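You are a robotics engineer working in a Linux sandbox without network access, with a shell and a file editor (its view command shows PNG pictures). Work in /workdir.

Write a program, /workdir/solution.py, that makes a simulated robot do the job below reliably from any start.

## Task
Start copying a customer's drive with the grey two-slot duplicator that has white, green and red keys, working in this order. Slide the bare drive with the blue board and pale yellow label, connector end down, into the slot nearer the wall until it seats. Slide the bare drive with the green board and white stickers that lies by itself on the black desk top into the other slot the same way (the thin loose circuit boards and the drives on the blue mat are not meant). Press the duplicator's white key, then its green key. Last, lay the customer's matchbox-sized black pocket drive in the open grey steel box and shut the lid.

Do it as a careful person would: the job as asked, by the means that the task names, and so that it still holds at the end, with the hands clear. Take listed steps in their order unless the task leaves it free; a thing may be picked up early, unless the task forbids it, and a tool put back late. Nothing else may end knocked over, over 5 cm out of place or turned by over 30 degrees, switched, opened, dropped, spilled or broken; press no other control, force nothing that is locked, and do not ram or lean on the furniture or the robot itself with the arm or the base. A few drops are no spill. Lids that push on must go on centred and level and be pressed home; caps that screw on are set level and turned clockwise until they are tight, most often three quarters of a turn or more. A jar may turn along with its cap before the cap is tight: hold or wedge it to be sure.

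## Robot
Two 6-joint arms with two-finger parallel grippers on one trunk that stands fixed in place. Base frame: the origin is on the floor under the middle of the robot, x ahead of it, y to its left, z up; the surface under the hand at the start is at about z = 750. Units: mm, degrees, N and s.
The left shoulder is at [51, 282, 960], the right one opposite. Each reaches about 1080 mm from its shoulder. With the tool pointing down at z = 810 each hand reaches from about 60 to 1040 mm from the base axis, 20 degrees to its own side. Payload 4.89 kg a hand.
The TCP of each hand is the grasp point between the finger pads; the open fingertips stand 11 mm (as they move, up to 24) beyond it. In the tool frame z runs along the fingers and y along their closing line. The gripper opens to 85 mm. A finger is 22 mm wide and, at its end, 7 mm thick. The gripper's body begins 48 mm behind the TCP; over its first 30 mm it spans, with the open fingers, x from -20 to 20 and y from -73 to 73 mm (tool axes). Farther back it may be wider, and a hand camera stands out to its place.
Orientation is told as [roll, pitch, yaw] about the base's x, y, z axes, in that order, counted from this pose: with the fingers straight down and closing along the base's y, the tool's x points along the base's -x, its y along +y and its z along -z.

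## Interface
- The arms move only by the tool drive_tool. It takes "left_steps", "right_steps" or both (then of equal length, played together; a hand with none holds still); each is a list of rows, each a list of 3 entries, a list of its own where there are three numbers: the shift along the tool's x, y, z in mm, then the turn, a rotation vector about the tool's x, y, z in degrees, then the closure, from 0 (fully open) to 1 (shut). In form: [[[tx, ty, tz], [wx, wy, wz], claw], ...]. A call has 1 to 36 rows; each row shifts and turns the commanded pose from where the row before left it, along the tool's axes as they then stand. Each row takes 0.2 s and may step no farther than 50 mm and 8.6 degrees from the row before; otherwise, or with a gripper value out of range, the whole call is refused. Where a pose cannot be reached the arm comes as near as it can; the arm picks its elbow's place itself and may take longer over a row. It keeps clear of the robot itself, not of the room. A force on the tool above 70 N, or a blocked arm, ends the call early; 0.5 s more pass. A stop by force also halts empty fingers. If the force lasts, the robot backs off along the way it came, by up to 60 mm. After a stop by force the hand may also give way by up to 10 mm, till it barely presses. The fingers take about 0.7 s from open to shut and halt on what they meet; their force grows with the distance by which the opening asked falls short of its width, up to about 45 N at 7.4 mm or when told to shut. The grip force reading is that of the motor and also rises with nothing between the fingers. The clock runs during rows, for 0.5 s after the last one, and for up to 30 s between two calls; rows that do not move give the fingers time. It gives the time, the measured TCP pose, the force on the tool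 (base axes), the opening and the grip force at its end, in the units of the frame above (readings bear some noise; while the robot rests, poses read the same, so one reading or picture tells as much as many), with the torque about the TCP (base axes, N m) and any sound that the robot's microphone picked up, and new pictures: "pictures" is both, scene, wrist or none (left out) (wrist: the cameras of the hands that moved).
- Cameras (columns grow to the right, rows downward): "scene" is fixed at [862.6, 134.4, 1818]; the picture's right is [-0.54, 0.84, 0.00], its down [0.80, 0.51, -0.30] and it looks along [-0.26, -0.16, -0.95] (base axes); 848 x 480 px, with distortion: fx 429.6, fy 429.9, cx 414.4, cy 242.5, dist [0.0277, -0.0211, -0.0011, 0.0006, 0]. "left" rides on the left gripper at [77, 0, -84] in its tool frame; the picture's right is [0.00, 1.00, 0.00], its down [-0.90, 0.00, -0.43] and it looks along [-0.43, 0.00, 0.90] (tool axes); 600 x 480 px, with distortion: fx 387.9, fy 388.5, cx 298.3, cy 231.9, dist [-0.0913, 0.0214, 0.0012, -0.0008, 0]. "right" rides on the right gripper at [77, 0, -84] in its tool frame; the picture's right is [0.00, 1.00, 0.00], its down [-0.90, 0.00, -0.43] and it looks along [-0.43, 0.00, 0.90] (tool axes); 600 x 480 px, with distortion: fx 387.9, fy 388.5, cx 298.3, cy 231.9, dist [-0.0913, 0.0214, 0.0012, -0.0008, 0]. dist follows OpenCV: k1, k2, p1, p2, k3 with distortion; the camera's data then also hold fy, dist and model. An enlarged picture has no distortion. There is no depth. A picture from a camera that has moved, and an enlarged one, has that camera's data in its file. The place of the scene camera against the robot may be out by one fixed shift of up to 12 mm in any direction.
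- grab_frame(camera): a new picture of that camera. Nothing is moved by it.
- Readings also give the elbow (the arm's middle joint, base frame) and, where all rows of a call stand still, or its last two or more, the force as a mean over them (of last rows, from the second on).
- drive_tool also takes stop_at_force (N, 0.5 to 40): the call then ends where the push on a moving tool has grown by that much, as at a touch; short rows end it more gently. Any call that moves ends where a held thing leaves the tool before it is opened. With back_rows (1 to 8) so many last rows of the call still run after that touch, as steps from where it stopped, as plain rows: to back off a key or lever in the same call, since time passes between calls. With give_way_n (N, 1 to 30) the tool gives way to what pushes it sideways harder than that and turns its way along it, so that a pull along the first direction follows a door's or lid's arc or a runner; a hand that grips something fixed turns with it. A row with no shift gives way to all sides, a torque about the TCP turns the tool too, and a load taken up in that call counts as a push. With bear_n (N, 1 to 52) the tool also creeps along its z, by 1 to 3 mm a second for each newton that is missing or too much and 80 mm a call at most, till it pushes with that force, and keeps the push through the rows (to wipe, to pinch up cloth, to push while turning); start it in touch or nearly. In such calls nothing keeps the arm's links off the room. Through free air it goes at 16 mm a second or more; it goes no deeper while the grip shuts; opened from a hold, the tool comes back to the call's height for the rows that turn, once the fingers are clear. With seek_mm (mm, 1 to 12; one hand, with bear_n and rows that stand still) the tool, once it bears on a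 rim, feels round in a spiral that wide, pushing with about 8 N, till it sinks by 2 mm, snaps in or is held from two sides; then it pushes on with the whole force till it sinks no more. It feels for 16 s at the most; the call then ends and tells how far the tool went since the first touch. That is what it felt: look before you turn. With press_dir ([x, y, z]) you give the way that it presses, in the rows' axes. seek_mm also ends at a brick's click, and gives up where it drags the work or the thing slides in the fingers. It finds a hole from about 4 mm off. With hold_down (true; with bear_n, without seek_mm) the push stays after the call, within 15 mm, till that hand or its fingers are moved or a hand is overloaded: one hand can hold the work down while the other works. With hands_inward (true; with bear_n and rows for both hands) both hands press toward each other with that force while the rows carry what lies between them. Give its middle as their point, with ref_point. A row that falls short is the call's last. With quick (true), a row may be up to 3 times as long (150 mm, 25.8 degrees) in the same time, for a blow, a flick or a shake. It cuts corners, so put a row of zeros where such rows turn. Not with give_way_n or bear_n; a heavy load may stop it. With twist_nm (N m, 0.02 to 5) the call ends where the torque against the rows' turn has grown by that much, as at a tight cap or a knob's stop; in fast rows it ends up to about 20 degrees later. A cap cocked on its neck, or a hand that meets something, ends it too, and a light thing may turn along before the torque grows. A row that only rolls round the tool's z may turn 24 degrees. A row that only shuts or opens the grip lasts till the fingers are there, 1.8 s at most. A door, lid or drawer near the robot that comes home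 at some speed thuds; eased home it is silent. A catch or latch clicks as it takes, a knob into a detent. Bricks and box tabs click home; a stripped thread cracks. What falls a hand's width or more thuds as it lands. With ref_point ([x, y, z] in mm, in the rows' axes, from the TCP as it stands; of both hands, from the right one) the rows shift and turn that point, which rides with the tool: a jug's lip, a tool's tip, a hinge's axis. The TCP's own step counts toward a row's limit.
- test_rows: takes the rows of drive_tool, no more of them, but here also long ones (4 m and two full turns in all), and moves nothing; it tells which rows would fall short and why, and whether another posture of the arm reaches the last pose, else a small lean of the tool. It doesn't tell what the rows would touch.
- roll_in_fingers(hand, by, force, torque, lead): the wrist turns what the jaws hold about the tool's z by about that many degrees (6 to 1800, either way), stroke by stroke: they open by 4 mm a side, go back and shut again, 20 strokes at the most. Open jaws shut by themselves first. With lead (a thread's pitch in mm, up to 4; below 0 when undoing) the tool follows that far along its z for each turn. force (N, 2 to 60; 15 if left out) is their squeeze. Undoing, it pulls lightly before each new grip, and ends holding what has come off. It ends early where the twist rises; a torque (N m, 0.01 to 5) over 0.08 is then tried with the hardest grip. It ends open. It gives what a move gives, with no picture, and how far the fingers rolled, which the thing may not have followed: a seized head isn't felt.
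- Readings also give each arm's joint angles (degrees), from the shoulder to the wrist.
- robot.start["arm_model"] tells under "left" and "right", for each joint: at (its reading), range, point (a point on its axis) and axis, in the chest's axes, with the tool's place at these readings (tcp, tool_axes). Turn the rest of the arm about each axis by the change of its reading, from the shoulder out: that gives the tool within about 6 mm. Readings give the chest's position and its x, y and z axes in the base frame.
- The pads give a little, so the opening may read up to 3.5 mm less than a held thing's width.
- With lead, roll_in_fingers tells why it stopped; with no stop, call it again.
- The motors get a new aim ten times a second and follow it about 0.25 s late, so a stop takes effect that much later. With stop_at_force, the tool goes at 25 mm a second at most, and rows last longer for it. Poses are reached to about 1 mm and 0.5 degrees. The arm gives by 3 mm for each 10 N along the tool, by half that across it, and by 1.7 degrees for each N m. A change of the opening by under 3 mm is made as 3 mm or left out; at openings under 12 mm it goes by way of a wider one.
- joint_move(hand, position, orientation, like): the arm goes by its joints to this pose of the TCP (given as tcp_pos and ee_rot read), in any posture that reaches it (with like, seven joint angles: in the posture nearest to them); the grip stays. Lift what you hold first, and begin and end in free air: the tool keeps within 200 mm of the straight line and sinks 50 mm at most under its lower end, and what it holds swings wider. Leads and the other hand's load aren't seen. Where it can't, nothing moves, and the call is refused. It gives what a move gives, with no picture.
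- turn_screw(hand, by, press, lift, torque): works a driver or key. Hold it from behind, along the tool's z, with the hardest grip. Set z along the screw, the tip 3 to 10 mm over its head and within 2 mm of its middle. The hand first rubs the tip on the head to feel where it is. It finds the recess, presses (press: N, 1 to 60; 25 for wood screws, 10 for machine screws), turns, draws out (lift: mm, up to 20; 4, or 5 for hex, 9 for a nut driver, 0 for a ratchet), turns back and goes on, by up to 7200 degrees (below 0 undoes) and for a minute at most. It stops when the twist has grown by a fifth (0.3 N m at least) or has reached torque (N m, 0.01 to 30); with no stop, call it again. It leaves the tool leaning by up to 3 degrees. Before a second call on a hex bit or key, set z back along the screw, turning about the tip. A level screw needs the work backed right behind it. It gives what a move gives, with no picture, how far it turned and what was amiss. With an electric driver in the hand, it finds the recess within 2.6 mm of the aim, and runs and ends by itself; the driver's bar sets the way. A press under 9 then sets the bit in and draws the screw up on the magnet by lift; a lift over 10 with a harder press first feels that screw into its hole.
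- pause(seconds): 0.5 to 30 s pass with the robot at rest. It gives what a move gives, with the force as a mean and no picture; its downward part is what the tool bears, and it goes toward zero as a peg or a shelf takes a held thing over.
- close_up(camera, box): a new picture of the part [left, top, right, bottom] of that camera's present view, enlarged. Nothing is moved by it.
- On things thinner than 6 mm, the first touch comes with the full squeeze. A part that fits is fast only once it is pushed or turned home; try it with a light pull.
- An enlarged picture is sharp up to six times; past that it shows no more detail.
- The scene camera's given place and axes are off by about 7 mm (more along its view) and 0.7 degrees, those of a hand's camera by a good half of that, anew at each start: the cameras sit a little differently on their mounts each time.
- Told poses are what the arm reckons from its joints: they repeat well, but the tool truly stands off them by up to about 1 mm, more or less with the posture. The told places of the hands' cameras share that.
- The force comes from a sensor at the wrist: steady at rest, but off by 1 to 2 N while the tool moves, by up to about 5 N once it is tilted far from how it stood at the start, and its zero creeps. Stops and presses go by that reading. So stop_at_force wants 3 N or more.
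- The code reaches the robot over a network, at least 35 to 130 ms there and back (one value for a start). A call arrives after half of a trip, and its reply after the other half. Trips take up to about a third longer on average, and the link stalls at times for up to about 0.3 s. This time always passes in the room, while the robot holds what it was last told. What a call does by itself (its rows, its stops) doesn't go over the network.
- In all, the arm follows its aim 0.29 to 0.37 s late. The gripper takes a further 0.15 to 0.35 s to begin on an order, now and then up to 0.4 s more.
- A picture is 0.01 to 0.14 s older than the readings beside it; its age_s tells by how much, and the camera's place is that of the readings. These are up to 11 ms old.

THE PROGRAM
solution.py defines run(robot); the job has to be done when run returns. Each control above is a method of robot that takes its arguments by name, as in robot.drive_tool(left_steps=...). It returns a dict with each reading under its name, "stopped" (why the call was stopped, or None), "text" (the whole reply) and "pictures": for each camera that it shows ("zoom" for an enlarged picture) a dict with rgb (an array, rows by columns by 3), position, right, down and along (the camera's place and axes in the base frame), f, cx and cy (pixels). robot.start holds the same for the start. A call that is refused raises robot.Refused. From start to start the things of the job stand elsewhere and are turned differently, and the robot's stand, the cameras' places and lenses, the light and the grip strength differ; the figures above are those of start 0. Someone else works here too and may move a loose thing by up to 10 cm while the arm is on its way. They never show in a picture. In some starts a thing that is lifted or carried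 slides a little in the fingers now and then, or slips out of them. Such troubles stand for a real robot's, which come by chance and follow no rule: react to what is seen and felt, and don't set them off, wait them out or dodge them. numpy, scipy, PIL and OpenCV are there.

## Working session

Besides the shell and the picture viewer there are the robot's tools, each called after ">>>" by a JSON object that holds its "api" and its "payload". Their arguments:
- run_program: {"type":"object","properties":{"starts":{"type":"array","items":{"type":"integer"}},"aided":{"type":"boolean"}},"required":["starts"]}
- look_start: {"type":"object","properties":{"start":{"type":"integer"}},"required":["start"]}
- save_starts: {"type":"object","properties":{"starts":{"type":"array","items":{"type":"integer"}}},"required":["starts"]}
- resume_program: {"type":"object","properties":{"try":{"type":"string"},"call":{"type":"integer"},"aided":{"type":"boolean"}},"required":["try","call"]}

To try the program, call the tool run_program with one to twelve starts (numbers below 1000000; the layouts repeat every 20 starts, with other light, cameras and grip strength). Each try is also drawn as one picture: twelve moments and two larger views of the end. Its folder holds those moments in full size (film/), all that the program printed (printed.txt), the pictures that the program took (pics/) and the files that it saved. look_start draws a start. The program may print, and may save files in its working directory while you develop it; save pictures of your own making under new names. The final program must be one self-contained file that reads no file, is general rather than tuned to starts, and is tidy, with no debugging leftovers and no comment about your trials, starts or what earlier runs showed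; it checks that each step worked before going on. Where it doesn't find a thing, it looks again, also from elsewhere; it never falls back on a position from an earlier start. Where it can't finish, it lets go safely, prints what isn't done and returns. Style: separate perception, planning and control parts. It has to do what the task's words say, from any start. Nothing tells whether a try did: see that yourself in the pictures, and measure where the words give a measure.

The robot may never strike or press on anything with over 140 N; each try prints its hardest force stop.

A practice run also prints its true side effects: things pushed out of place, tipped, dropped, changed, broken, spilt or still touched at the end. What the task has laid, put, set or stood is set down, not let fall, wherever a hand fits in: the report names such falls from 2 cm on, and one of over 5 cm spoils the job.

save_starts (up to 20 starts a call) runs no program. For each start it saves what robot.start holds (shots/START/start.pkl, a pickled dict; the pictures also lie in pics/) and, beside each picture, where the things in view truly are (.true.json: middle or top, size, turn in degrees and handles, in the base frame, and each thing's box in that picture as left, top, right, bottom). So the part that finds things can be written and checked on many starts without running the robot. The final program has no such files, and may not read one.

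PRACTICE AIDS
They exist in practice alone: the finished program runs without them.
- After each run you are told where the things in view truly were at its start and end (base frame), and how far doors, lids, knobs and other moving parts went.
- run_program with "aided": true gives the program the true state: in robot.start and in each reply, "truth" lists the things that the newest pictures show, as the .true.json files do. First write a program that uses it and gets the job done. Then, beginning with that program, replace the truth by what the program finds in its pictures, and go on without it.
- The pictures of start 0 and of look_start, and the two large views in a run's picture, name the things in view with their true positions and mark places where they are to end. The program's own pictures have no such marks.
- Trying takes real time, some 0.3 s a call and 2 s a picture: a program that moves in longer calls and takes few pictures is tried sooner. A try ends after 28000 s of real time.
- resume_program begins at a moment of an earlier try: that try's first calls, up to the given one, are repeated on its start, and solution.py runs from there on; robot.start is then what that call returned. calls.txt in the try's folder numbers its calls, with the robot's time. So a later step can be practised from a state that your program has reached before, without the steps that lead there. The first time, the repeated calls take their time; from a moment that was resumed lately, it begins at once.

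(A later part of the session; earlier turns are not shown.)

>>> {"api": "run_program", "payload": {"starts": [40,41,42,43,44,45,46,47,48,49], "aided": true}}

```text
start 40: the program ran to its end; ended at 50 s after 28 calls; force stops 0; side effects: none; picture: runs/009_start40/film.png
truly, at the start (base frame, mm): old customer drive middle [850.0, 50.0, 755.0], turned 90.0 degrees; duplicator's source bay top [1048.0, 50.0, 772.0], turned -90.0 degrees; new blank drive middle [690.0, 90.0, 755.0], turned 90.0 degrees; duplicator's target bay top [1014.0, 50.0, 772.0], turned -90.0 degrees; duplicator power key middle [985.0, 94.0, 809.0], slid to -0.0 (shut 0.0, open 2.0); duplicator clone key middle [985.0, 50.0, 809.0], slid to -0.0 (shut 0.0, open 2.0); small pocket drive middle [854.0, -140.0, 755.0], turned -90.0 degrees; steel drive box top [420.0, -107.0, 753.0], turned 176.0 degrees; steel box lid middle [414.0, -195.0, 854.0], turned to 110.0 degrees (shut 0.0, open 110.0); box lock screw middle [408.0, -208.0, 898.0], turned to -0.0 degrees (shut 0.0, open 90.0); kitchen scale tare button middle [533.0, -399.0, 769.0], slid to -0.0 (shut 0.0, open 2.0); kitchen scale middle [625.0, -355.0, 759.0], turned -97.0 degrees; black adapter plug middle [545.0, 244.0, 754.0], turned -160.0 degrees; black rubber bumper middle [620.0, 180.0, 753.0], turned -60.0 degrees; mouse menu button middle [625.0, 422.0, 787.0], slid to -0.0 (shut 0.0, open 1.0); free grey cable end middle [677.0, 245.0, 753.0], turned 172.0 degrees
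truly, at the end (base frame, mm): old customer drive middle [850.0, 50.0, 755.0], turned 90.0 degrees; duplicator's source bay top [1048.0, 50.0, 772.0], turned -90.0 degrees; new blank drive middle [690.0, 90.0, 755.0], turned 90.0 degrees; duplicator's target bay top [1014.0, 50.0, 772.0], turned -90.0 degrees; duplicator power key middle [985.0, 94.0, 809.0], slid to -0.0 (shut 0.0, open 2.0); duplicator clone key middle [985.0, 50.0, 809.0], slid to -0.0 (shut 0.0, open 2.0); small pocket drive middle [854.0, -140.0, 755.0], turned -90.0 degrees; steel drive box top [420.0, -107.0, 753.0], turned 176.0 degrees; steel box lid middle [414.0, -195.0, 854.0], turned to 110.0 degrees (shut 0.0, open 110.0); stray screw middle [795.0, -210.0, 752.0], turned 40.0 degrees; stray screw middle [810.0, -25.0, 752.0], turned -70.0 degrees; steel parts dish middle [875.0, -275.0, 771.0], turned -90.0 degrees; white screw pot middle [750.0, -235.0, 770.0], turned -90.0 degrees; spare screw middle [760.0, -242.0, 755.0], turned -81.0 degrees; stray screw middle [960.0, -55.0, 752.0], turned -15.0 degrees; spare screw middle [750.0, -242.0, 755.0], turned -97.0 degrees
truly, parts that move: duplicator power key slides from 0 (shut) to 2 (open) mm: -0 at the start, -0 to -0 on the way, -0 at the end; duplicator clone key slides from 0 (shut) to 2 (open) mm: -0 at the start, -0 to -0 on the way, -0 at the end; steel box lid turns from 0 (shut) to 110 (open) degrees: 110 at the start, 110 to 110 on the way, 110 at the end; box lock screw turns from 0 (shut) to 90 (open) degrees: -0 at the start, -0 to -0 on the way, -0 at the end; kitchen scale tare button slides from 0 (shut) to 2 (open) mm: -0 at the start, -0 to -0 on the way, -0 at the end; mouse menu button slides from 0 (shut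) to 1 (open) mm: -0 at the start, -0 to -0 on the way, -0 at the end; mouse main button slides from 0 (shut) to 1 (open) mm: -0 at the start, -0 to -0 on the way, -0 at the end; keyboard right arrow key slides from 0 (shut) to 3 (open) mm: -0 at the start, -0 to -0 on the way, -0 at the end

start 41: the program ran to its end; ended at 43 s after 28 calls; force stops 0; side effects: none; picture: runs/009_start41/film.png
truly, at the start (base frame, mm): old customer drive middle [850.0, 50.0, 755.0], turned 90.0 degrees; duplicator's source bay top [1048.0, 50.0, 772.0], turned -90.0 degrees; new blank drive middle [690.0, 90.0, 755.0], turned 90.0 degrees; duplicator's target bay top [1014.0, 50.0, 772.0], turned -90.0 degrees; duplicator power key middle [985.0, 94.0, 809.0], slid to -0.0 (shut 0.0, open 2.0); duplicator clone key middle [985.0, 50.0, 809.0], slid to -0.0 (shut 0.0, open 2.0); small pocket drive middle [854.0, -140.0, 755.0], turned -90.0 degrees; steel drive box top [386.0, -103.0, 753.0], turned -50.0 degrees; steel box lid middle [453.0, -45.0, 854.0], turned to 110.0 degrees (shut 0.0, open 110.0); kitchen scale middle [625.0, -355.0, 759.0], turned -97.0 degrees; white screw pot middle [750.0, -235.0, 770.0], turned -90.0 degrees; kitchen scale tare button middle [533.0, -399.0, 769.0], slid to -0.0 (shut 0.0, open 2.0); box lock screw middle [466.0, -40.0, 898.0], turned to -0.0 degrees (shut 0.0, open 90.0); folded blue wiping cloth middle [590.0, -135.0, 753.0], its own corners [[503.0, -71.0, 751.0], [503.0, -78.0, 753.0], [507.0, -76.0, 754.0], [511.0, -73.0, 756.0]], 27% lying open; rubber stamp middle [810.0, -415.0, 788.0], turned -85.0 degrees; black adapter plug middle [545.0, 244.0, 754.0], turned -160.0 degrees
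truly, at the end (base frame, mm): old customer drive middle [850.0, 50.0, 755.0], turned 90.0 degrees; duplicator's source bay top [1048.0, 50.0, 772.0], turned -90.0 degrees; new blank drive middle [690.0, 90.0, 755.0], turned 90.0 degrees; duplicator's target bay top [1014.0, 50.0, 772.0], turned -90.0 degrees; duplicator power key middle [985.0, 94.0, 809.0], slid to -0.0 (shut 0.0, open 2.0); duplicator clone key middle [985.0, 50.0, 809.0], slid to -0.0 (shut 0.0, open 2.0); small pocket drive middle [854.0, -140.0, 755.0], turned -90.0 degrees; steel drive box top [386.0, -103.0, 753.0], turned -50.0 degrees; steel box lid middle [453.0, -45.0, 854.0], turned to 110.0 degrees (shut 0.0, open 110.0); stray screw middle [795.0, -210.0, 752.0], turned 40.0 degrees; stray screw middle [810.0, -25.0, 752.0], turned -70.0 degrees; spare screw middle [760.0, -228.0, 755.0], turned -89.0 degrees; steel parts dish middle [875.0, -275.0, 771.0], turned -90.0 degrees; white screw pot middle [750.0, -235.0, 770.0], turned -90.0 degrees; spare screw middle [750.0, -228.0, 755.0], turned -84.0 degrees; stray screw middle [960.0, -55.0, 752.0], turned -15.0 degrees
truly, parts that move: duplicator power key slides from 0 (shut) to 2 (open) mm: -0 at the start, -0 to -0 on the way, -0 at the end; duplicator clone key slides from 0 (shut) to 2 (open) mm: -0 at the start, -0 to -0 on the way, -0 at the end; steel box lid turns from 0 (shut) to 110 (open) degrees: 110 at the start, 110 to 110 on the way, 110 at the end; kitchen scale tare button slides from 0 (shut) to 2 (open) mm: -0 at the start, -0 to -0 on the way, -0 at the end; box lock screw turns from 0 (shut) to 90 (open) degrees: -0 at the start, -0 to -0 on the way, -0 at the end; mouse main button slides from 0 (shut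) to 1 (open) mm: -0 at the start, -0 to -0 on the way, -0 at the end; mouse menu button slides from 0 (shut) to 1 (open) mm: -0 at the start, -0 to -0 on the way, -0 at the end; keyboard right arrow key slides from 0 (shut) to 3 (open) mm: -0 at the start, -0 to -0 on the way, -0 at the end

start 42: the program ran to its end; ended at 48 s after 28 calls; force stops 0; side effects: none; picture: runs/009_start42/film.png
truly, at the start (base frame, mm): old customer drive middle [850.0, 50.0, 755.0], turned 90.0 degrees; duplicator's source bay top [1048.0, 50.0, 772.0], turned -90.0 degrees; new blank drive middle [690.0, 90.0, 755.0], turned 90.0 degrees; duplicator's target bay top [1014.0, 50.0, 772.0], turned -90.0 degrees; duplicator power key middle [985.0, 94.0, 809.0], slid to -0.0 (shut 0.0, open 2.0); duplicator clone key middle [985.0, 50.0, 809.0], slid to -0.0 (shut 0.0, open 2.0); small pocket drive middle [854.0, -140.0, 755.0], turned -90.0 degrees; steel drive box top [387.0, -123.0, 753.0], turned -19.0 degrees; steel box lid middle [416.0, -40.0, 854.0], turned to 110.0 degrees (shut 0.0, open 110.0); marker pen middle [525.0, 90.0, 759.0], turned -84.0 degrees; black rubber bumper middle [620.0, 180.0, 753.0], turned -60.0 degrees; black adapter plug middle [545.0, 244.0, 754.0], turned -160.0 degrees; black rubber bumper middle [632.0, 158.0, 753.0], turned 10.0 degrees; kitchen scale middle [625.0, -355.0, 759.0], turned -97.0 degrees; kitchen scale tare button middle [533.0, -399.0, 769.0], slid to -0.0 (shut 0.0, open 2.0); free grey cable end middle [677.0, 245.0, 753.0], turned 172.0 degrees
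truly, at the end (base frame, mm): old customer drive middle [850.0, 50.0, 755.0], turned 90.0 degrees; duplicator's source bay top [1048.0, 50.0, 772.0], turned -90.0 degrees; new blank drive middle [690.0, 90.0, 755.0], turned 90.0 degrees; duplicator's target bay top [1014.0, 50.0, 772.0], turned -90.0 degrees; duplicator power key middle [985.0, 94.0, 809.0], slid to -0.0 (shut 0.0, open 2.0); duplicator clone key middle [985.0, 50.0, 809.0], slid to -0.0 (shut 0.0, open 2.0); small pocket drive middle [854.0, -140.0, 755.0], turned -90.0 degrees; steel drive box top [387.0, -123.0, 753.0], turned -19.0 degrees; steel box lid middle [416.0, -40.0, 854.0], turned to 110.0 degrees (shut 0.0, open 110.0); stray screw middle [795.0, -210.0, 752.0], turned 40.0 degrees; stray screw middle [810.0, -25.0, 752.0], turned -70.0 degrees; spare screw middle [760.0, -228.0, 755.0], turned -89.0 degrees; steel parts dish middle [875.0, -275.0, 771.0], turned -90.0 degrees; white screw pot middle [750.0, -235.0, 770.0], turned -90.0 degrees; spare screw middle [750.0, -228.0, 755.0], turned -84.0 degrees; spare screw middle [760.0, -242.0, 755.0], turned -81.0 degrees
truly, parts that move: duplicator power key slides from 0 (shut) to 2 (open) mm: -0 at the start, -0 to -0 on the way, -0 at the end; duplicator clone key slides from 0 (shut) to 2 (open) mm: -0 at the start, -0 to -0 on the way, -0 at the end; steel box lid turns from 0 (shut) to 110 (open) degrees: 110 at the start, 110 to 110 on the way, 110 at the end; kitchen scale tare button slides from 0 (shut) to 2 (open) mm: -0 at the start, -0 to -0 on the way, -0 at the end; mouse main button slides from 0 (shut) to 1 (open) mm: -0 at the start, -0 to -0 on the way, -0 at the end; mouse menu button slides from 0 (shut)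 to 1 (open) mm: -0 at the start, -0 to -0 on the way, -0 at the end; keyboard right arrow key slides from 0 (shut) to 3 (open) mm: -0 at the start, -0 to -0 on the way, -0 at the end; mouse wheel turns from 0 (shut) to 360 (open) degrees: 0 at the start, 0 to 0 on the way, 0 at the end

start 43: the program ran to its end; ended at 43 s after 28 calls; force stops 0; side effects: none; picture: runs/009_start43/film.png
truly, at the start (base frame, mm): old customer drive middle [850.0, 50.0, 755.0], turned 90.0 degrees; duplicator's source bay top [1048.0, 50.0, 772.0], turned -90.0 degrees; new blank drive middle [690.0, 90.0, 755.0], turned 90.0 degrees; duplicator's target bay top [1014.0, 50.0, 772.0], turned -90.0 degrees; duplicator power key middle [985.0, 94.0, 809.0], slid to -0.0 (shut 0.0, open 2.0); duplicator clone key middle [985.0, 50.0, 809.0], slid to -0.0 (shut 0.0, open 2.0); small pocket drive middle [854.0, -140.0, 755.0], turned -90.0 degrees; steel drive box top [355.0, -33.0, 753.0], turned -78.0 degrees; steel box lid middle [441.0, -14.0, 854.0], turned to 110.0 degrees (shut 0.0, open 110.0); white screw pot middle [750.0, -235.0, 770.0], turned -90.0 degrees; folded blue wiping cloth middle [590.0, -135.0, 753.0], its own corners [[503.0, -71.0, 751.0], [503.0, -78.0, 753.0], [507.0, -76.0, 754.0], [511.0, -73.0, 756.0]], 27% lying open; black adapter plug middle [545.0, 244.0, 754.0], turned -160.0 degrees; spare screw middle [760.0, -228.0, 755.0], turned -89.0 degrees; kitchen scale middle [625.0, -355.0, 759.0], turned -97.0 degrees; black rubber bumper middle [620.0, 180.0, 753.0], turned -60.0 degrees; marker pen middle [525.0, 90.0, 759.0], turned -84.0 degrees
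truly, at the end (base frame, mm): old customer drive middle [850.0, 50.0, 755.0], turned 90.0 degrees; duplicator's source bay top [1048.0, 50.0, 772.0], turned -90.0 degrees; new blank drive middle [690.0, 90.0, 755.0], turned 90.0 degrees; duplicator's target bay top [1014.0, 50.0, 772.0], turned -90.0 degrees; duplicator power key middle [985.0, 94.0, 809.0], slid to -0.0 (shut 0.0, open 2.0); duplicator clone key middle [985.0, 50.0, 809.0], slid to -0.0 (shut 0.0, open 2.0); small pocket drive middle [854.0, -140.0, 755.0], turned -90.0 degrees; steel drive box top [355.0, -33.0, 753.0], turned -78.0 degrees; steel box lid middle [441.0, -14.0, 854.0], turned to 110.0 degrees (shut 0.0, open 110.0); stray screw middle [795.0, -210.0, 752.0], turned 40.0 degrees; stray screw middle [810.0, -25.0, 752.0], turned -70.0 degrees; spare screw middle [760.0, -228.0, 755.0], turned -89.0 degrees; steel parts dish middle [875.0, -275.0, 771.0], turned -90.0 degrees; white screw pot middle [750.0, -235.0, 770.0], turned -90.0 degrees; spare screw middle [760.0, -242.0, 755.0], turned -81.0 degrees; stray screw middle [960.0, -55.0, 752.0], turned -15.0 degrees
truly, parts that move: duplicator power key slides from 0 (shut) to 2 (open) mm: -0 at the start, -0 to -0 on the way, -0 at the end; duplicator clone key slides from 0 (shut) to 2 (open) mm: -0 at the start, -0 to -0 on the way, -0 at the end; steel box lid turns from 0 (shut) to 110 (open) degrees: 110 at the start, 110 to 110 on the way, 110 at the end; kitchen scale tare button slides from 0 (shut) to 2 (open) mm: -0 at the start, -0 to -0 on the way, -0 at the end; mouse main button slides from 0 (shut) to 1 (open) mm: -0 at the start, -0 to -0 on the way, -0 at the end; mouse menu button slides from 0 (shut) to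 1 (open) mm: -0 at the start, -0 to -0 on the way, -0 at the end; keyboard right arrow key slides from 0 (shut) to 3 (open) mm: -0 at the start, -0 to -0 on the way, -0 at the end; mouse wheel turns from 0 (shut) to 360 (open) degrees: 0 at the start, 0 to 0 on the way, 0 at the end

start 44: the program ran to its end; ended at 47 s after 28 calls; force stops 0; side effects: none; picture: runs/009_start44/film.png
truly, at the start (base frame, mm): old customer drive middle [850.0, 50.0, 755.0], turned 90.0 degrees; duplicator's source bay top [1048.0, 50.0, 772.0], turned -90.0 degrees; new blank drive middle [690.0, 90.0, 755.0], turned 90.0 degrees; duplicator's target bay top [1014.0, 50.0, 772.0], turned -90.0 degrees; duplicator power key middle [985.0, 94.0, 809.0], slid to -0.0 (shut 0.0, open 2.0); duplicator clone key middle [985.0, 50.0, 809.0], slid to -0.0 (shut 0.0, open 2.0); small pocket drive middle [854.0, -140.0, 755.0], turned -90.0 degrees; steel drive box top [365.0, -128.0, 753.0], turned -113.0 degrees; steel box lid middle [447.0, -162.0, 854.0], turned to 110.0 degrees (shut 0.0, open 110.0); box lock screw middle [457.0, -171.0, 898.0], turned to -0.0 degrees (shut 0.0, open 90.0); black adapter plug middle [545.0, 244.0, 754.0], turned -160.0 degrees; black rubber bumper middle [620.0, 180.0, 753.0], turned -60.0 degrees; marker pen middle [525.0, 90.0, 759.0], turned -84.0 degrees; monitor power button middle [807.0, 411.0, 971.0], slid to -0.0 (shut 0.0, open 1.0); black rubber bumper middle [632.0, 158.0, 753.0], turned 10.0 degrees; free grey cable end middle [677.0, 245.0, 753.0], turned 172.0 degrees
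truly, at the end (base frame, mm): old customer drive middle [850.0, 50.0, 755.0], turned 90.0 degrees; duplicator's source bay top [1048.0, 50.0, 772.0], turned -90.0 degrees; new blank drive middle [690.0, 90.0, 755.0], turned 90.0 degrees; duplicator's target bay top [1014.0, 50.0, 772.0], turned -90.0 degrees; duplicator power key middle [985.0, 94.0, 809.0], slid to -0.0 (shut 0.0, open 2.0); duplicator clone key middle [985.0, 50.0, 809.0], slid to -0.0 (shut 0.0, open 2.0); small pocket drive middle [854.0, -140.0, 755.0], turned -90.0 degrees; steel drive box top [365.0, -128.0, 753.0], turned -113.0 degrees; steel box lid middle [447.0, -162.0, 854.0], turned to 110.0 degrees (shut 0.0, open 110.0); stray screw middle [795.0, -210.0, 752.0], turned 40.0 degrees; stray screw middle [810.0, -25.0, 752.0], turned -70.0 degrees; steel parts dish middle [875.0, -275.0, 771.0], turned -90.0 degrees; white screw pot middle [750.0, -235.0, 770.0], turned -90.0 degrees; spare screw middle [760.0, -242.0, 755.0], turned -81.0 degrees; stray screw middle [960.0, -55.0, 752.0], turned -15.0 degrees; spare screw middle [750.0, -242.0, 755.0], turned -97.0 degrees
truly, parts that move: duplicator power key slides from 0 (shut) to 2 (open) mm: -0 at the start, -0 to -0 on the way, -0 at the end; duplicator clone key slides from 0 (shut) to 2 (open) mm: -0 at the start, -0 to -0 on the way, -0 at the end; steel box lid turns from 0 (shut) to 110 (open) degrees: 110 at the start, 110 to 110 on the way, 110 at the end; box lock screw turns from 0 (shut) to 90 (open) degrees: -0 at the start, -0 to -0 on the way, -0 at the end; monitor power button slides from 0 (shut) to 1 (open) mm: -0 at the start, -0 to -0 on the way, -0 at the end; mouse main button slides from 0 (shut) to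 1 (open) mm: -0 at the start, -0 to -0 on the way, -0 at the end; mouse menu button slides from 0 (shut) to 1 (open) mm: -0 at the start, -0 to -0 on the way, -0 at the end; keyboard right arrow key slides from 0 (shut) to 3 (open) mm: -0 at the start, -0 to -0 on the way, -0 at the end

start 45: the program ran to its end; ended at 44 s after 28 calls; force stops 0; side effects: none; picture: runs/009_start45/film.png
truly, at the start (base frame, mm): old customer drive middle [850.0, 50.0, 755.0], turned 90.0 degrees; duplicator's source bay top [1048.0, 50.0, 772.0], turned -90.0 degrees; new blank drive middle [690.0, 90.0, 755.0], turned 90.0 degrees; duplicator's target bay top [1014.0, 50.0, 772.0], turned -90.0 degrees; duplicator power key middle [985.0, 94.0, 809.0], slid to -0.0 (shut 0.0, open 2.0); duplicator clone key middle [985.0, 50.0, 809.0], slid to -0.0 (shut 0.0, open 2.0); small pocket drive middle [854.0, -140.0, 755.0], turned -90.0 degrees; steel drive box top [427.0, -138.0, 753.0], turned -79.0 degrees; steel box lid middle [513.0, -120.0, 854.0], turned to 110.0 degrees (shut 0.0, open 110.0); box lock screw middle [527.0, -122.0, 898.0], turned to -0.0 degrees (shut 0.0, open 90.0); black adapter plug middle [545.0, 244.0, 754.0], turned -160.0 degrees; black rubber bumper middle [620.0, 180.0, 753.0], turned -60.0 degrees; free grey cable end middle [677.0, 245.0, 753.0], turned 172.0 degrees; black rubber bumper middle [632.0, 158.0, 753.0], turned 10.0 degrees; mouse menu button middle [625.0, 422.0, 787.0], slid to -0.0 (shut 0.0, open 1.0); second grey cable end middle [712.0, 245.0, 753.0], turned -170.0 degrees
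truly, at the end (base frame, mm): old customer drive middle [850.0, 50.0, 755.0], turned 90.0 degrees; duplicator's source bay top [1048.0, 50.0, 772.0], turned -90.0 degrees; new blank drive middle [690.0, 90.0, 755.0], turned 90.0 degrees; duplicator's target bay top [1014.0, 50.0, 772.0], turned -90.0 degrees; duplicator power key middle [985.0, 94.0, 809.0], slid to -0.0 (shut 0.0, open 2.0); duplicator clone key middle [985.0, 50.0, 809.0], slid to -0.0 (shut 0.0, open 2.0); small pocket drive middle [854.0, -140.0, 755.0], turned -90.0 degrees; steel drive box top [427.0, -138.0, 753.0], turned -79.0 degrees; steel box lid middle [513.0, -120.0, 854.0], turned to 110.0 degrees (shut 0.0, open 110.0); stray screw middle [795.0, -210.0, 752.0], turned 40.0 degrees; stray screw middle [810.0, -25.0, 752.0], turned -70.0 degrees; spare screw middle [760.0, -228.0, 755.0], turned -89.0 degrees; steel parts dish middle [875.0, -275.0, 771.0], turned -90.0 degrees; white screw pot middle [750.0, -235.0, 770.0], turned -90.0 degrees; spare screw middle [750.0, -228.0, 755.0], turned -84.0 degrees; spare screw middle [760.0, -242.0, 755.0], turned -81.0 degrees
truly, parts that move: duplicator power key slides from 0 (shut) to 2 (open) mm: -0 at the start, -0 to -0 on the way, -0 at the end; duplicator clone key slides from 0 (shut) to 2 (open) mm: -0 at the start, -0 to -0 on the way, -0 at the end; steel box lid turns from 0 (shut) to 110 (open) degrees: 110 at the start, 110 to 110 on the way, 110 at the end; box lock screw turns from 0 (shut) to 90 (open) degrees: -0 at the start, -0 to -0 on the way, -0 at the end; mouse menu button slides from 0 (shut) to 1 (open) mm: -0 at the start, -0 to -0 on the way, -0 at the end; mouse main button slides from 0 (shut) to 1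 (open) mm: -0 at the start, -0 to -0 on the way, -0 at the end; keyboard right arrow key slides from 0 (shut) to 3 (open) mm: -0 at the start, -0 to -0 on the way, -0 at the end; mouse wheel turns from 0 (shut) to 360 (open) degrees: 0 at the start, 0 to 0 on the way, 0 at the end

start 46: the program ran to its end; ended at 46 s after 28 calls; force stops 0; side effects: none; picture: runs/009_start46/film.png
truly, at the start (base frame, mm): old customer drive middle [850.0, 50.0, 755.0], turned 90.0 degrees; duplicator's source bay top [1048.0, 50.0, 772.0], turned -90.0 degrees; new blank drive middle [690.0, 90.0, 755.0], turned 90.0 degrees; duplicator's target bay top [1014.0, 50.0, 772.0], turned -90.0 degrees; duplicator power key middle [985.0, 94.0, 809.0], slid to -0.0 (shut 0.0, open 2.0); duplicator clone key middle [985.0, 50.0, 809.0], slid to -0.0 (shut 0.0, open 2.0); small pocket drive middle [854.0, -140.0, 755.0], turned -90.0 degrees; steel drive box top [396.0, -124.0, 753.0], turned -36.0 degrees; steel box lid middle [449.0, -53.0, 854.0], turned to 110.0 degrees (shut 0.0, open 110.0); box lock screw middle [460.0, -46.0, 898.0], turned to -0.0 degrees (shut 0.0, open 90.0); monitor power button middle [807.0, 411.0, 971.0], slid to -0.0 (shut 0.0, open 1.0); black rubber bumper middle [620.0, 180.0, 753.0], turned -60.0 degrees; black rubber bumper middle [632.0, 158.0, 753.0], turned 10.0 degrees; free grey cable end middle [677.0, 245.0, 753.0], turned 172.0 degrees; black adapter plug middle [545.0, 244.0, 754.0], turned -160.0 degrees; second grey cable end middle [712.0, 245.0, 753.0], turned -170.0 degrees
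truly, at the end (base frame, mm): old customer drive middle [850.0, 50.0, 755.0], turned 90.0 degrees; duplicator's source bay top [1048.0, 50.0, 772.0], turned -90.0 degrees; new blank drive middle [690.0, 90.0, 755.0], turned 90.0 degrees; duplicator's target bay top [1014.0, 50.0, 772.0], turned -90.0 degrees; duplicator power key middle [985.0, 94.0, 809.0], slid to -0.0 (shut 0.0, open 2.0); duplicator clone key middle [985.0, 50.0, 809.0], slid to -0.0 (shut 0.0, open 2.0); small pocket drive middle [854.0, -140.0, 755.0], turned -90.0 degrees; steel drive box top [396.0, -124.0, 753.0], turned -36.0 degrees; steel box lid middle [449.0, -53.0, 854.0], turned to 110.0 degrees (shut 0.0, open 110.0); stray screw middle [795.0, -210.0, 752.0], turned 40.0 degrees; stray screw middle [810.0, -25.0, 752.0], turned -70.0 degrees; steel parts dish middle [875.0, -275.0, 771.0], turned -90.0 degrees; white screw pot middle [750.0, -235.0, 770.0], turned -90.0 degrees; spare screw middle [760.0, -242.0, 755.0], turned -81.0 degrees; stray screw middle [960.0, -55.0, 752.0], turned -15.0 degrees; job card middle [745.0, -50.0, 750.0], turned -6.0 degrees
truly, parts that move: duplicator power key slides from 0 (shut) to 2 (open) mm: -0 at the start, -0 to -0 on the way, -0 at the end; duplicator clone key slides from 0 (shut) to 2 (open) mm: -0 at the start, -0 to -0 on the way, -0 at the end; steel box lid turns from 0 (shut) to 110 (open) degrees: 110 at the start, 110 to 110 on the way, 110 at the end; box lock screw turns from 0 (shut) to 90 (open) degrees: -0 at the start, -0 to -0 on the way, -0 at the end; monitor power button slides from 0 (shut) to 1 (open) mm: -0 at the start, -0 to -0 on the way, -0 at the end; mouse main button slides from 0 (shut) to 1 (open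) mm: -0 at the start, -0 to -0 on the way, -0 at the end; mouse menu button slides from 0 (shut) to 1 (open) mm: -0 at the start, -0 to -0 on the way, -0 at the end; keyboard right arrow key slides from 0 (shut) to 3 (open) mm: -0 at the start, -0 to -0 on the way, -0 at the end

start 47: the program ran to its end; ended at 48 s after 28 calls; force stops 0; side effects: none; picture: runs/009_start47/film.png
truly, at the start (base frame, mm): old customer drive middle [850.0, 50.0, 755.0], turned 90.0 degrees; duplicator's source bay top [1009.0, 50.0, 772.0], turned -93.0 degrees; new blank drive middle [690.0, 90.0, 755.0], turned 90.0 degrees; duplicator's target bay top [975.0, 52.0, 772.0], turned -93.0 degrees; duplicator power key middle [948.0, 98.0, 809.0], slid to -0.0 (shut 0.0, open 2.0); duplicator clone key middle [946.0, 54.0, 809.0], slid to -0.0 (shut 0.0, open 2.0); small pocket drive middle [854.0, -140.0, 755.0], turned -90.0 degrees; steel drive box top [356.0, -58.0, 753.0], turned -155.0 degrees; steel box lid middle [394.0, -138.0, 854.0], turned to 110.0 degrees (shut 0.0, open 110.0); box lock screw middle [395.0, -152.0, 898.0], turned to -0.0 degrees (shut 0.0, open 90.0); monitor power button middle [807.0, 411.0, 971.0], slid to -0.0 (shut 0.0, open 1.0); black adapter plug middle [545.0, 244.0, 754.0], turned -160.0 degrees; mouse menu button middle [625.0, 422.0, 787.0], slid to -0.0 (shut 0.0, open 1.0); black rubber bumper middle [620.0, 180.0, 753.0], turned -60.0 degrees; mouse wheel middle [627.0, 434.0, 783.0], turned to 0.0 degrees (shut 0.0, open 360.0); mouse main button middle [624.0, 446.0, 787.0], slid to -0.0 (shut 0.0, open 1.0)
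truly, at the end (base frame, mm): old customer drive middle [850.0, 50.0, 755.0], turned 90.0 degrees; duplicator's source bay top [1009.0, 50.0, 772.0], turned -93.0 degrees; new blank drive middle [690.0, 90.0, 755.0], turned 90.0 degrees; duplicator's target bay top [975.0, 52.0, 772.0], turned -93.0 degrees; duplicator power key middle [948.0, 98.0, 809.0], slid to -0.0 (shut 0.0, open 2.0); duplicator clone key middle [946.0, 54.0, 809.0], slid to -0.0 (shut 0.0, open 2.0); small pocket drive middle [854.0, -140.0, 755.0], turned -90.0 degrees; steel drive box top [356.0, -58.0, 753.0], turned -155.0 degrees; steel box lid middle [394.0, -138.0, 854.0], turned to 110.0 degrees (shut 0.0, open 110.0); stray screw middle [795.0, -210.0, 752.0], turned 40.0 degrees; stray screw middle [810.0, -25.0, 752.0], turned -70.0 degrees; steel parts dish middle [875.0, -275.0, 771.0], turned -90.0 degrees; white screw pot middle [750.0, -235.0, 770.0], turned -90.0 degrees; spare screw middle [760.0, -242.0, 755.0], turned -81.0 degrees; stray screw middle [960.0, -55.0, 752.0], turned -15.0 degrees; spare screw middle [750.0, -242.0, 755.0], turned -97.0 degrees
truly, parts that move: duplicator power key slides from 0 (shut) to 2 (open) mm: -0 at the start, -0 to -0 on the way, -0 at the end; duplicator clone key slides from 0 (shut) to 2 (open) mm: -0 at the start, -0 to -0 on the way, -0 at the end; steel box lid turns from 0 (shut) to 110 (open) degrees: 110 at the start, 110 to 110 on the way, 110 at the end; box lock screw turns from 0 (shut) to 90 (open) degrees: -0 at the start, -0 to -0 on the way, -0 at the end; monitor power button slides from 0 (shut) to 1 (open) mm: -0 at the start, -0 to -0 on the way, -0 at the end; mouse menu button slides from 0 (shut) to 1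 (open) mm: -0 at the start, -0 to -0 on the way, -0 at the end; mouse wheel turns from 0 (shut) to 360 (open) degrees: 0 at the start, 0 to 0 on the way, 0 at the end; mouse main button slides from 0 (shut) to 1 (open) mm: -0 at the start, -0 to -0 on the way, -0 at the end

start 48: the program ran to its end; ended at 43 s after 28 calls; force stops 0; side effects: none; picture: runs/009_start48/film.png
truly, at the start (base frame, mm): old customer drive middle [850.0, 100.0, 755.0], turned 90.0 degrees; duplicator's source bay top [1048.0, 100.0, 772.0], turned -90.0 degrees; new blank drive middle [690.0, 140.0, 755.0], turned 90.0 degrees; duplicator's target bay top [1014.0, 100.0, 772.0], turned -90.0 degrees; duplicator power key middle [985.0, 144.0, 809.0], slid to -0.0 (shut 0.0, open 2.0); duplicator clone key middle [985.0, 100.0, 809.0], slid to -0.0 (shut 0.0, open 2.0); small pocket drive middle [854.0, -90.0, 755.0], turned -90.0 degrees; steel drive box top [365.0, -55.0, 753.0], turned -73.0 degrees; steel box lid middle [449.0, -30.0, 854.0], turned to 110.0 degrees (shut 0.0, open 110.0); box lock screw middle [463.0, -31.0, 898.0], turned to -0.0 degrees (shut 0.0, open 90.0); monitor power button middle [807.0, 461.0, 971.0], slid to -0.0 (shut 0.0, open 1.0); black adapter plug middle [545.0, 294.0, 754.0], turned -160.0 degrees; mouse menu button middle [625.0, 472.0, 787.0], slid to -0.0 (shut 0.0, open 1.0); black rubber bumper middle [620.0, 230.0, 753.0], turned -60.0 degrees; mouse wheel middle [627.0, 484.0, 783.0], turned to 0.0 degrees (shut 0.0, open 360.0); mouse main button middle [624.0, 496.0, 787.0], slid to -0.0 (shut 0.0, open 1.0)
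truly, at the end (base frame, mm): old customer drive middle [850.0, 100.0, 755.0], turned 90.0 degrees; duplicator's source bay top [1048.0, 100.0, 772.0], turned -90.0 degrees; new blank drive middle [690.0, 140.0, 755.0], turned 90.0 degrees; duplicator's target bay top [1014.0, 100.0, 772.0], turned -90.0 degrees; duplicator power key middle [985.0, 144.0, 809.0], slid to -0.0 (shut 0.0, open 2.0); duplicator clone key middle [985.0, 100.0, 809.0], slid to -0.0 (shut 0.0, open 2.0); small pocket drive middle [854.0, -90.0, 755.0], turned -90.0 degrees; steel drive box top [365.0, -55.0, 753.0], turned -73.0 degrees; steel box lid middle [449.0, -30.0, 854.0], turned to 110.0 degrees (shut 0.0, open 110.0); stray screw middle [795.0, -160.0, 752.0], turned 40.0 degrees; stray screw middle [810.0, 25.0, 752.0], turned -70.0 degrees; steel parts dish middle [875.0, -225.0, 771.0], turned -90.0 degrees; white screw pot middle [750.0, -185.0, 770.0], turned -90.0 degrees; spare screw middle [760.0, -192.0, 755.0], turned -81.0 degrees; stray screw middle [960.0, -5.0, 752.0], turned -15.0 degrees; job card middle [745.0, 0.0, 750.0], turned -6.0 degrees
truly, parts that move: duplicator power key slides from 0 (shut) to 2 (open) mm: -0 at the start, -0 to -0 on the way, -0 at the end; duplicator clone key slides from 0 (shut) to 2 (open) mm: -0 at the start, -0 to -0 on the way, -0 at the end; steel box lid turns from 0 (shut) to 110 (open) degrees: 110 at the start, 110 to 110 on the way, 110 at the end; box lock screw turns from 0 (shut) to 90 (open) degrees: -0 at the start, -0 to -0 on the way, -0 at the end; monitor power button slides from 0 (shut) to 1 (open) mm: -0 at the start, -0 to -0 on the way, -0 at the end; mouse menu button slides from 0 (shut) to 1 (open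) mm: -0 at the start, -0 to -0 on the way, -0 at the end; mouse wheel turns from 0 (shut) to 360 (open) degrees: 0 at the start, 0 to 0 on the way, 0 at the end; mouse main button slides from 0 (shut) to 1 (open) mm: -0 at the start, -0 to -0 on the way, -0 at the end

start 49: the program ran to its end; ended at 47 s after 28 calls; force stops 0; side effects: none; picture: runs/009_start49/film.png
truly, at the start (base frame, mm): old customer drive middle [850.0, 50.0, 755.0], turned 90.0 degrees; duplicator's source bay top [1041.0, 50.0, 772.0], turned -84.0 degrees; new blank drive middle [690.0, 90.0, 755.0], turned 90.0 degrees; duplicator's target bay top [1007.0, 46.0, 772.0], turned -84.0 degrees; duplicator power key middle [974.0, 87.0, 809.0], slid to -0.0 (shut 0.0, open 2.0); duplicator clone key middle [978.0, 43.0, 809.0], slid to -0.0 (shut 0.0, open 2.0); small pocket drive middle [854.0, -140.0, 755.0], turned -90.0 degrees; steel drive box top [388.0, 9.0, 753.0], turned -138.0 degrees; steel box lid middle [447.0, -57.0, 854.0], turned to 110.0 degrees (shut 0.0, open 110.0); box lock screw middle [452.0, -69.0, 898.0], turned to -0.0 degrees (shut 0.0, open 90.0); folded blue wiping cloth middle [590.0, -135.0, 753.0], its own corners [[503.0, -71.0, 751.0], [503.0, -78.0, 753.0], [507.0, -76.0, 754.0], [511.0, -73.0, 756.0]], 27% lying open; black adapter plug middle [545.0, 244.0, 754.0], turned -160.0 degrees; marker pen middle [525.0, 90.0, 759.0], turned -84.0 degrees; black rubber bumper middle [620.0, 180.0, 753.0], turned -60.0 degrees; white screw pot middle [750.0, -235.0, 770.0], turned -90.0 degrees; black rubber bumper middle [632.0, 158.0, 753.0], turned 10.0 degrees
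truly, at the end (base frame, mm): old customer drive middle [850.0, 50.0, 755.0], turned 90.0 degrees; duplicator's source bay top [1041.0, 50.0, 772.0], turned -84.0 degrees; new blank drive middle [690.0, 90.0, 755.0], turned 90.0 degrees; duplicator's target bay top [1007.0, 46.0, 772.0], turned -84.0 degrees; duplicator power key middle [974.0, 87.0, 809.0], slid to -0.0 (shut 0.0, open 2.0); duplicator clone key middle [978.0, 43.0, 809.0], slid to -0.0 (shut 0.0, open 2.0); small pocket drive middle [854.0, -140.0, 755.0], turned -90.0 degrees; steel drive box top [388.0, 9.0, 753.0], turned -138.0 degrees; steel box lid middle [447.0, -57.0, 854.0], turned to 110.0 degrees (shut 0.0, open 110.0); stray screw middle [795.0, -210.0, 752.0], turned 40.0 degrees; stray screw middle [810.0, -25.0, 752.0], turned -70.0 degrees; spare screw middle [760.0, -228.0, 755.0], turned -89.0 degrees; white screw pot middle [750.0, -235.0, 770.0], turned -90.0 degrees; steel parts dish middle [875.0, -275.0, 771.0], turned -90.0 degrees; spare screw middle [750.0, -228.0, 755.0], turned -84.0 degrees; stray screw middle [960.0, -55.0, 752.0], turned -15.0 degrees
truly, parts that move: duplicator power key slides from 0 (shut) to 2 (open) mm: -0 at the start, -0 to -0 on the way, -0 at the end; duplicator clone key slides from 0 (shut) to 2 (open) mm: -0 at the start, -0 to -0 on the way, -0 at the end; steel box lid turns from 0 (shut) to 110 (open) degrees: 110 at the start, 110 to 110 on the way, 110 at the end; box lock screw turns from 0 (shut) to 90 (open) degrees: -0 at the start, -0 to -0 on the way, -0 at the end; mouse main button slides from 0 (shut) to 1 (open) mm: -0 at the start, -0 to -0 on the way, -0 at the end; mouse menu button slides from 0 (shut) to 1 (open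) mm: -0 at the start, -0 to -0 on the way, -0 at the end; keyboard right arrow key slides from 0 (shut) to 3 (open) mm: -0 at the start, -0 to -0 on the way, -0 at the end; mouse wheel turns from 0 (shut) to 360 (open) degrees: 0 at the start, 0 to 0 on the way, 0 at the end
```

```bash
cd /workdir; ls; ls dev runs; cat dev/kin.py; cat dev/cal.py
```

```text
dev
pics
runs
shots
solution.py
start0
tab.py
dev:
base.py
cal.py
kin.py
lib.py
mont.py
t1.py
t2.py
t3.py
t4.py
t5.py
x20.npy

runs:
002_start0
003_start0
004_start1
005_start1
006_start1
007_start1
008_start20
009_start40
009_start41
009_start42
009_start43
009_start44
009_start45
009_start46
009_start47
009_start48
009_start49
import numpy as np, pickle
from scipy.spatial.transform import Rotation as Rot
class Arm:
    def __init__(s, start, hand):
        m=start['arm_model'][hand]
        keep=[i for i,r in enumerate(m['range']) if r[1]>r[0]]
        s.keep=keep
        C=np.array(start['chest axes']).T; o=np.array(start['chest position'])
        s.q0=np.array(m['at'])[keep]; s.lim=np.array(m['range'])[keep]
        s.pt=np.array(m['point'])[keep]@C.T+o
        s.ax=np.array(m['axis'])[keep]@C.T; s.ax/=np.linalg.norm(s.ax,axis=1)[:,None]
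        s.p0=C@np.array(m['tcp'])+o
        s.R0=Rot.from_matrix(C@np.array(m['tool_axes']).T).as_matrix()
    def fk(s,q):
        R=np.eye(3);t=np.zeros(3);P=[];A=[]
        for i in range(6):
            P.append(R@s.pt[i]+t);A.append(R@s.ax[i])
            r=Rot.from_rotvec(s.ax[i]*np.radians(q[i]-s.q0[i])).as_matrix()
            t=R@(s.pt[i]-r@s.pt[i])+t;R=R@r
        return R@s.p0+t,R@s.R0,np.array(P),np.array(A)
    def ik(s,p,R,q,it=60,lim=True):
        q=np.array(q,float)
        for _ in range(it):
            pp,RR,P,A=s.fk(q)
            e=np.r_[p-pp,200*Rot.from_matrix(R@RR.T).as_rotvec()]
            if np.linalg.norm(e)<0.05:break
            J=np.vstack([np.cross(A,pp-P).T,200*A.T])
            d=np.degrees(np.linalg.solve(J.T@J+25*np.eye(6),J.T@e))
            d*=min(1,20/np.abs(d).max())
            q+=d
            if lim:q=np.clip(q,s.lim[:,0],s.lim[:,1])
            else: q[2]=max(q[2],2)
        return q,np.linalg.norm(e)
def frame(z,x):
    z=np.array(z,float);z/=np.linalg.norm(z);x=np.array(x,float);x-=z*(x@z);x/=np.linalg.norm(x)
    return np.c_[x,np.cross(z,x),z]
import pickle,cv2,numpy as np
from scipy.optimize import least_squares
from scipy.spatial.transform import Rotation as Rot
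class Cam:
    def __init__(s,p,x=np.zeros(6)):
        s.p=p;s.rgb=p['rgb'];R=np.c_[p['right'],p['down'],p['along']];R=Rot.from_matrix(R).as_matrix()
        s.o=p['position']+R@x[:3];s.R=R@Rot.from_rotvec(np.radians(x[3:])).as_matrix()
        s.K=np.array([[p['f'],0,p['cx']],[0,p.get('fy',p['f']),p['cy']],[0,0,1.]]);s.d=np.array(p.get('dist',np.zeros(5)),float)
    def proj(s,P):
        c=(P-s.o)@s.R;x=c[...,0]/c[...,2];y=c[...,1]/c[...,2];r=x*x+y*y;k1,k2,p1,p2,k3=s.d
        f=1+r*(k1+r*(k2+r*k3))
        return np.stack([s.K[0,0]*(x*f+2*p1*x*y+p2*(r+2*x*x))+s.K[0,2],s.K[1,1]*(y*f+p1*(r+2*y*y)+2*p2*x*y)+s.K[1,2]],-1)
    def ray(s,uv):
        n=cv2.undistortPoints(np.float64(uv).reshape(-1,1,2),s.K,s.d).reshape(-1,2)
        d=np.c_[n,np.ones(len(n))]@s.R.T;return d/np.linalg.norm(d,axis=1)[:,None]
    def rect(s,o,ex,ey,a,b,res):
        "picture with columns along ex over range a, rows along ey over range b"
        u,v=np.meshgrid(np.arange(a[0],a[1],res)+res/2,np.arange(b[0],b[1],res)+res/2)
        uv=s.proj(np.array(o)+u[...,None]*np.array(ex)+v[...,None]*np.array(ey)).astype(np.float32)
        return cv2.remap(s.rgb,uv[...,0],uv[...,1],cv2.INTER_CUBIC)
def calib(pics):
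    sift=cv2.SIFT_create(contrastThreshold=0.015);F=[sift.detectAndCompute(cv2.cvtColor(p['rgb'],cv2.COLOR_RGB2GRAY),None) for p in pics]
    M=[];bf=cv2.BFMatcher()
    def err(a,b,ua,ub):
        da,db=a.ray(ua),b.ray(ub);n=np.cross(da,db);nn=np.linalg.norm(n,axis=1);w=b.o-a.o
        t=np.einsum('ij,ij->i',np.cross(w,db),n)/nn**2
        return (n@w)/nn,a.o+t[:,None]*da,nn
    for i in range(len(pics)):
        for j in range(i):
            m=[a for a,b in bf.knnMatch(F[i][1],F[j][1],k=2) if a.distance<0.7*b.distance]
            if len(m)<8 or np.linalg.norm(pics[i]['position']-pics[j]['position'])<30:continue
            ua=np.array([F[i][0][a.queryIdx].pt for a in m])-.25;ub=np.array([F[j][0][a.trainIdx].pt for a in m])-.25
            e,P,nn=err(Cam(pics[i]),Cam(pics[j]),ua,ub)
            k=(abs(e)<10)&(P[:,2]>735)&(P[:,2]<830)&(nn>.1)
            if k.sum()>=6:M.append((i,j,ua[k],ub[k]))
    def res(x):
        C=[Cam(p,x) for p in pics];return np.concatenate([err(C[i],C[j],a,b)[0] for i,j,a,b in M]+[x/[3,3,3,.3,.3,.3]])
    r=least_squares(res,np.zeros(6),loss='soft_l1',f_scale=.3)
    print('pairs',len(M),'n',len(r.fun),'med',np.median(abs(r.fun)),'x',r.x.round(2))
    return r.x
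if __name__=='__main__':
    L=pickle.load(open('runs/008_start20/log.pkl','rb'))
    x=calib([r['pictures']['left'] for t,r in L[:30] if 'left' in r['pictures']])
    np.save('dev/x20.npy',x)
```

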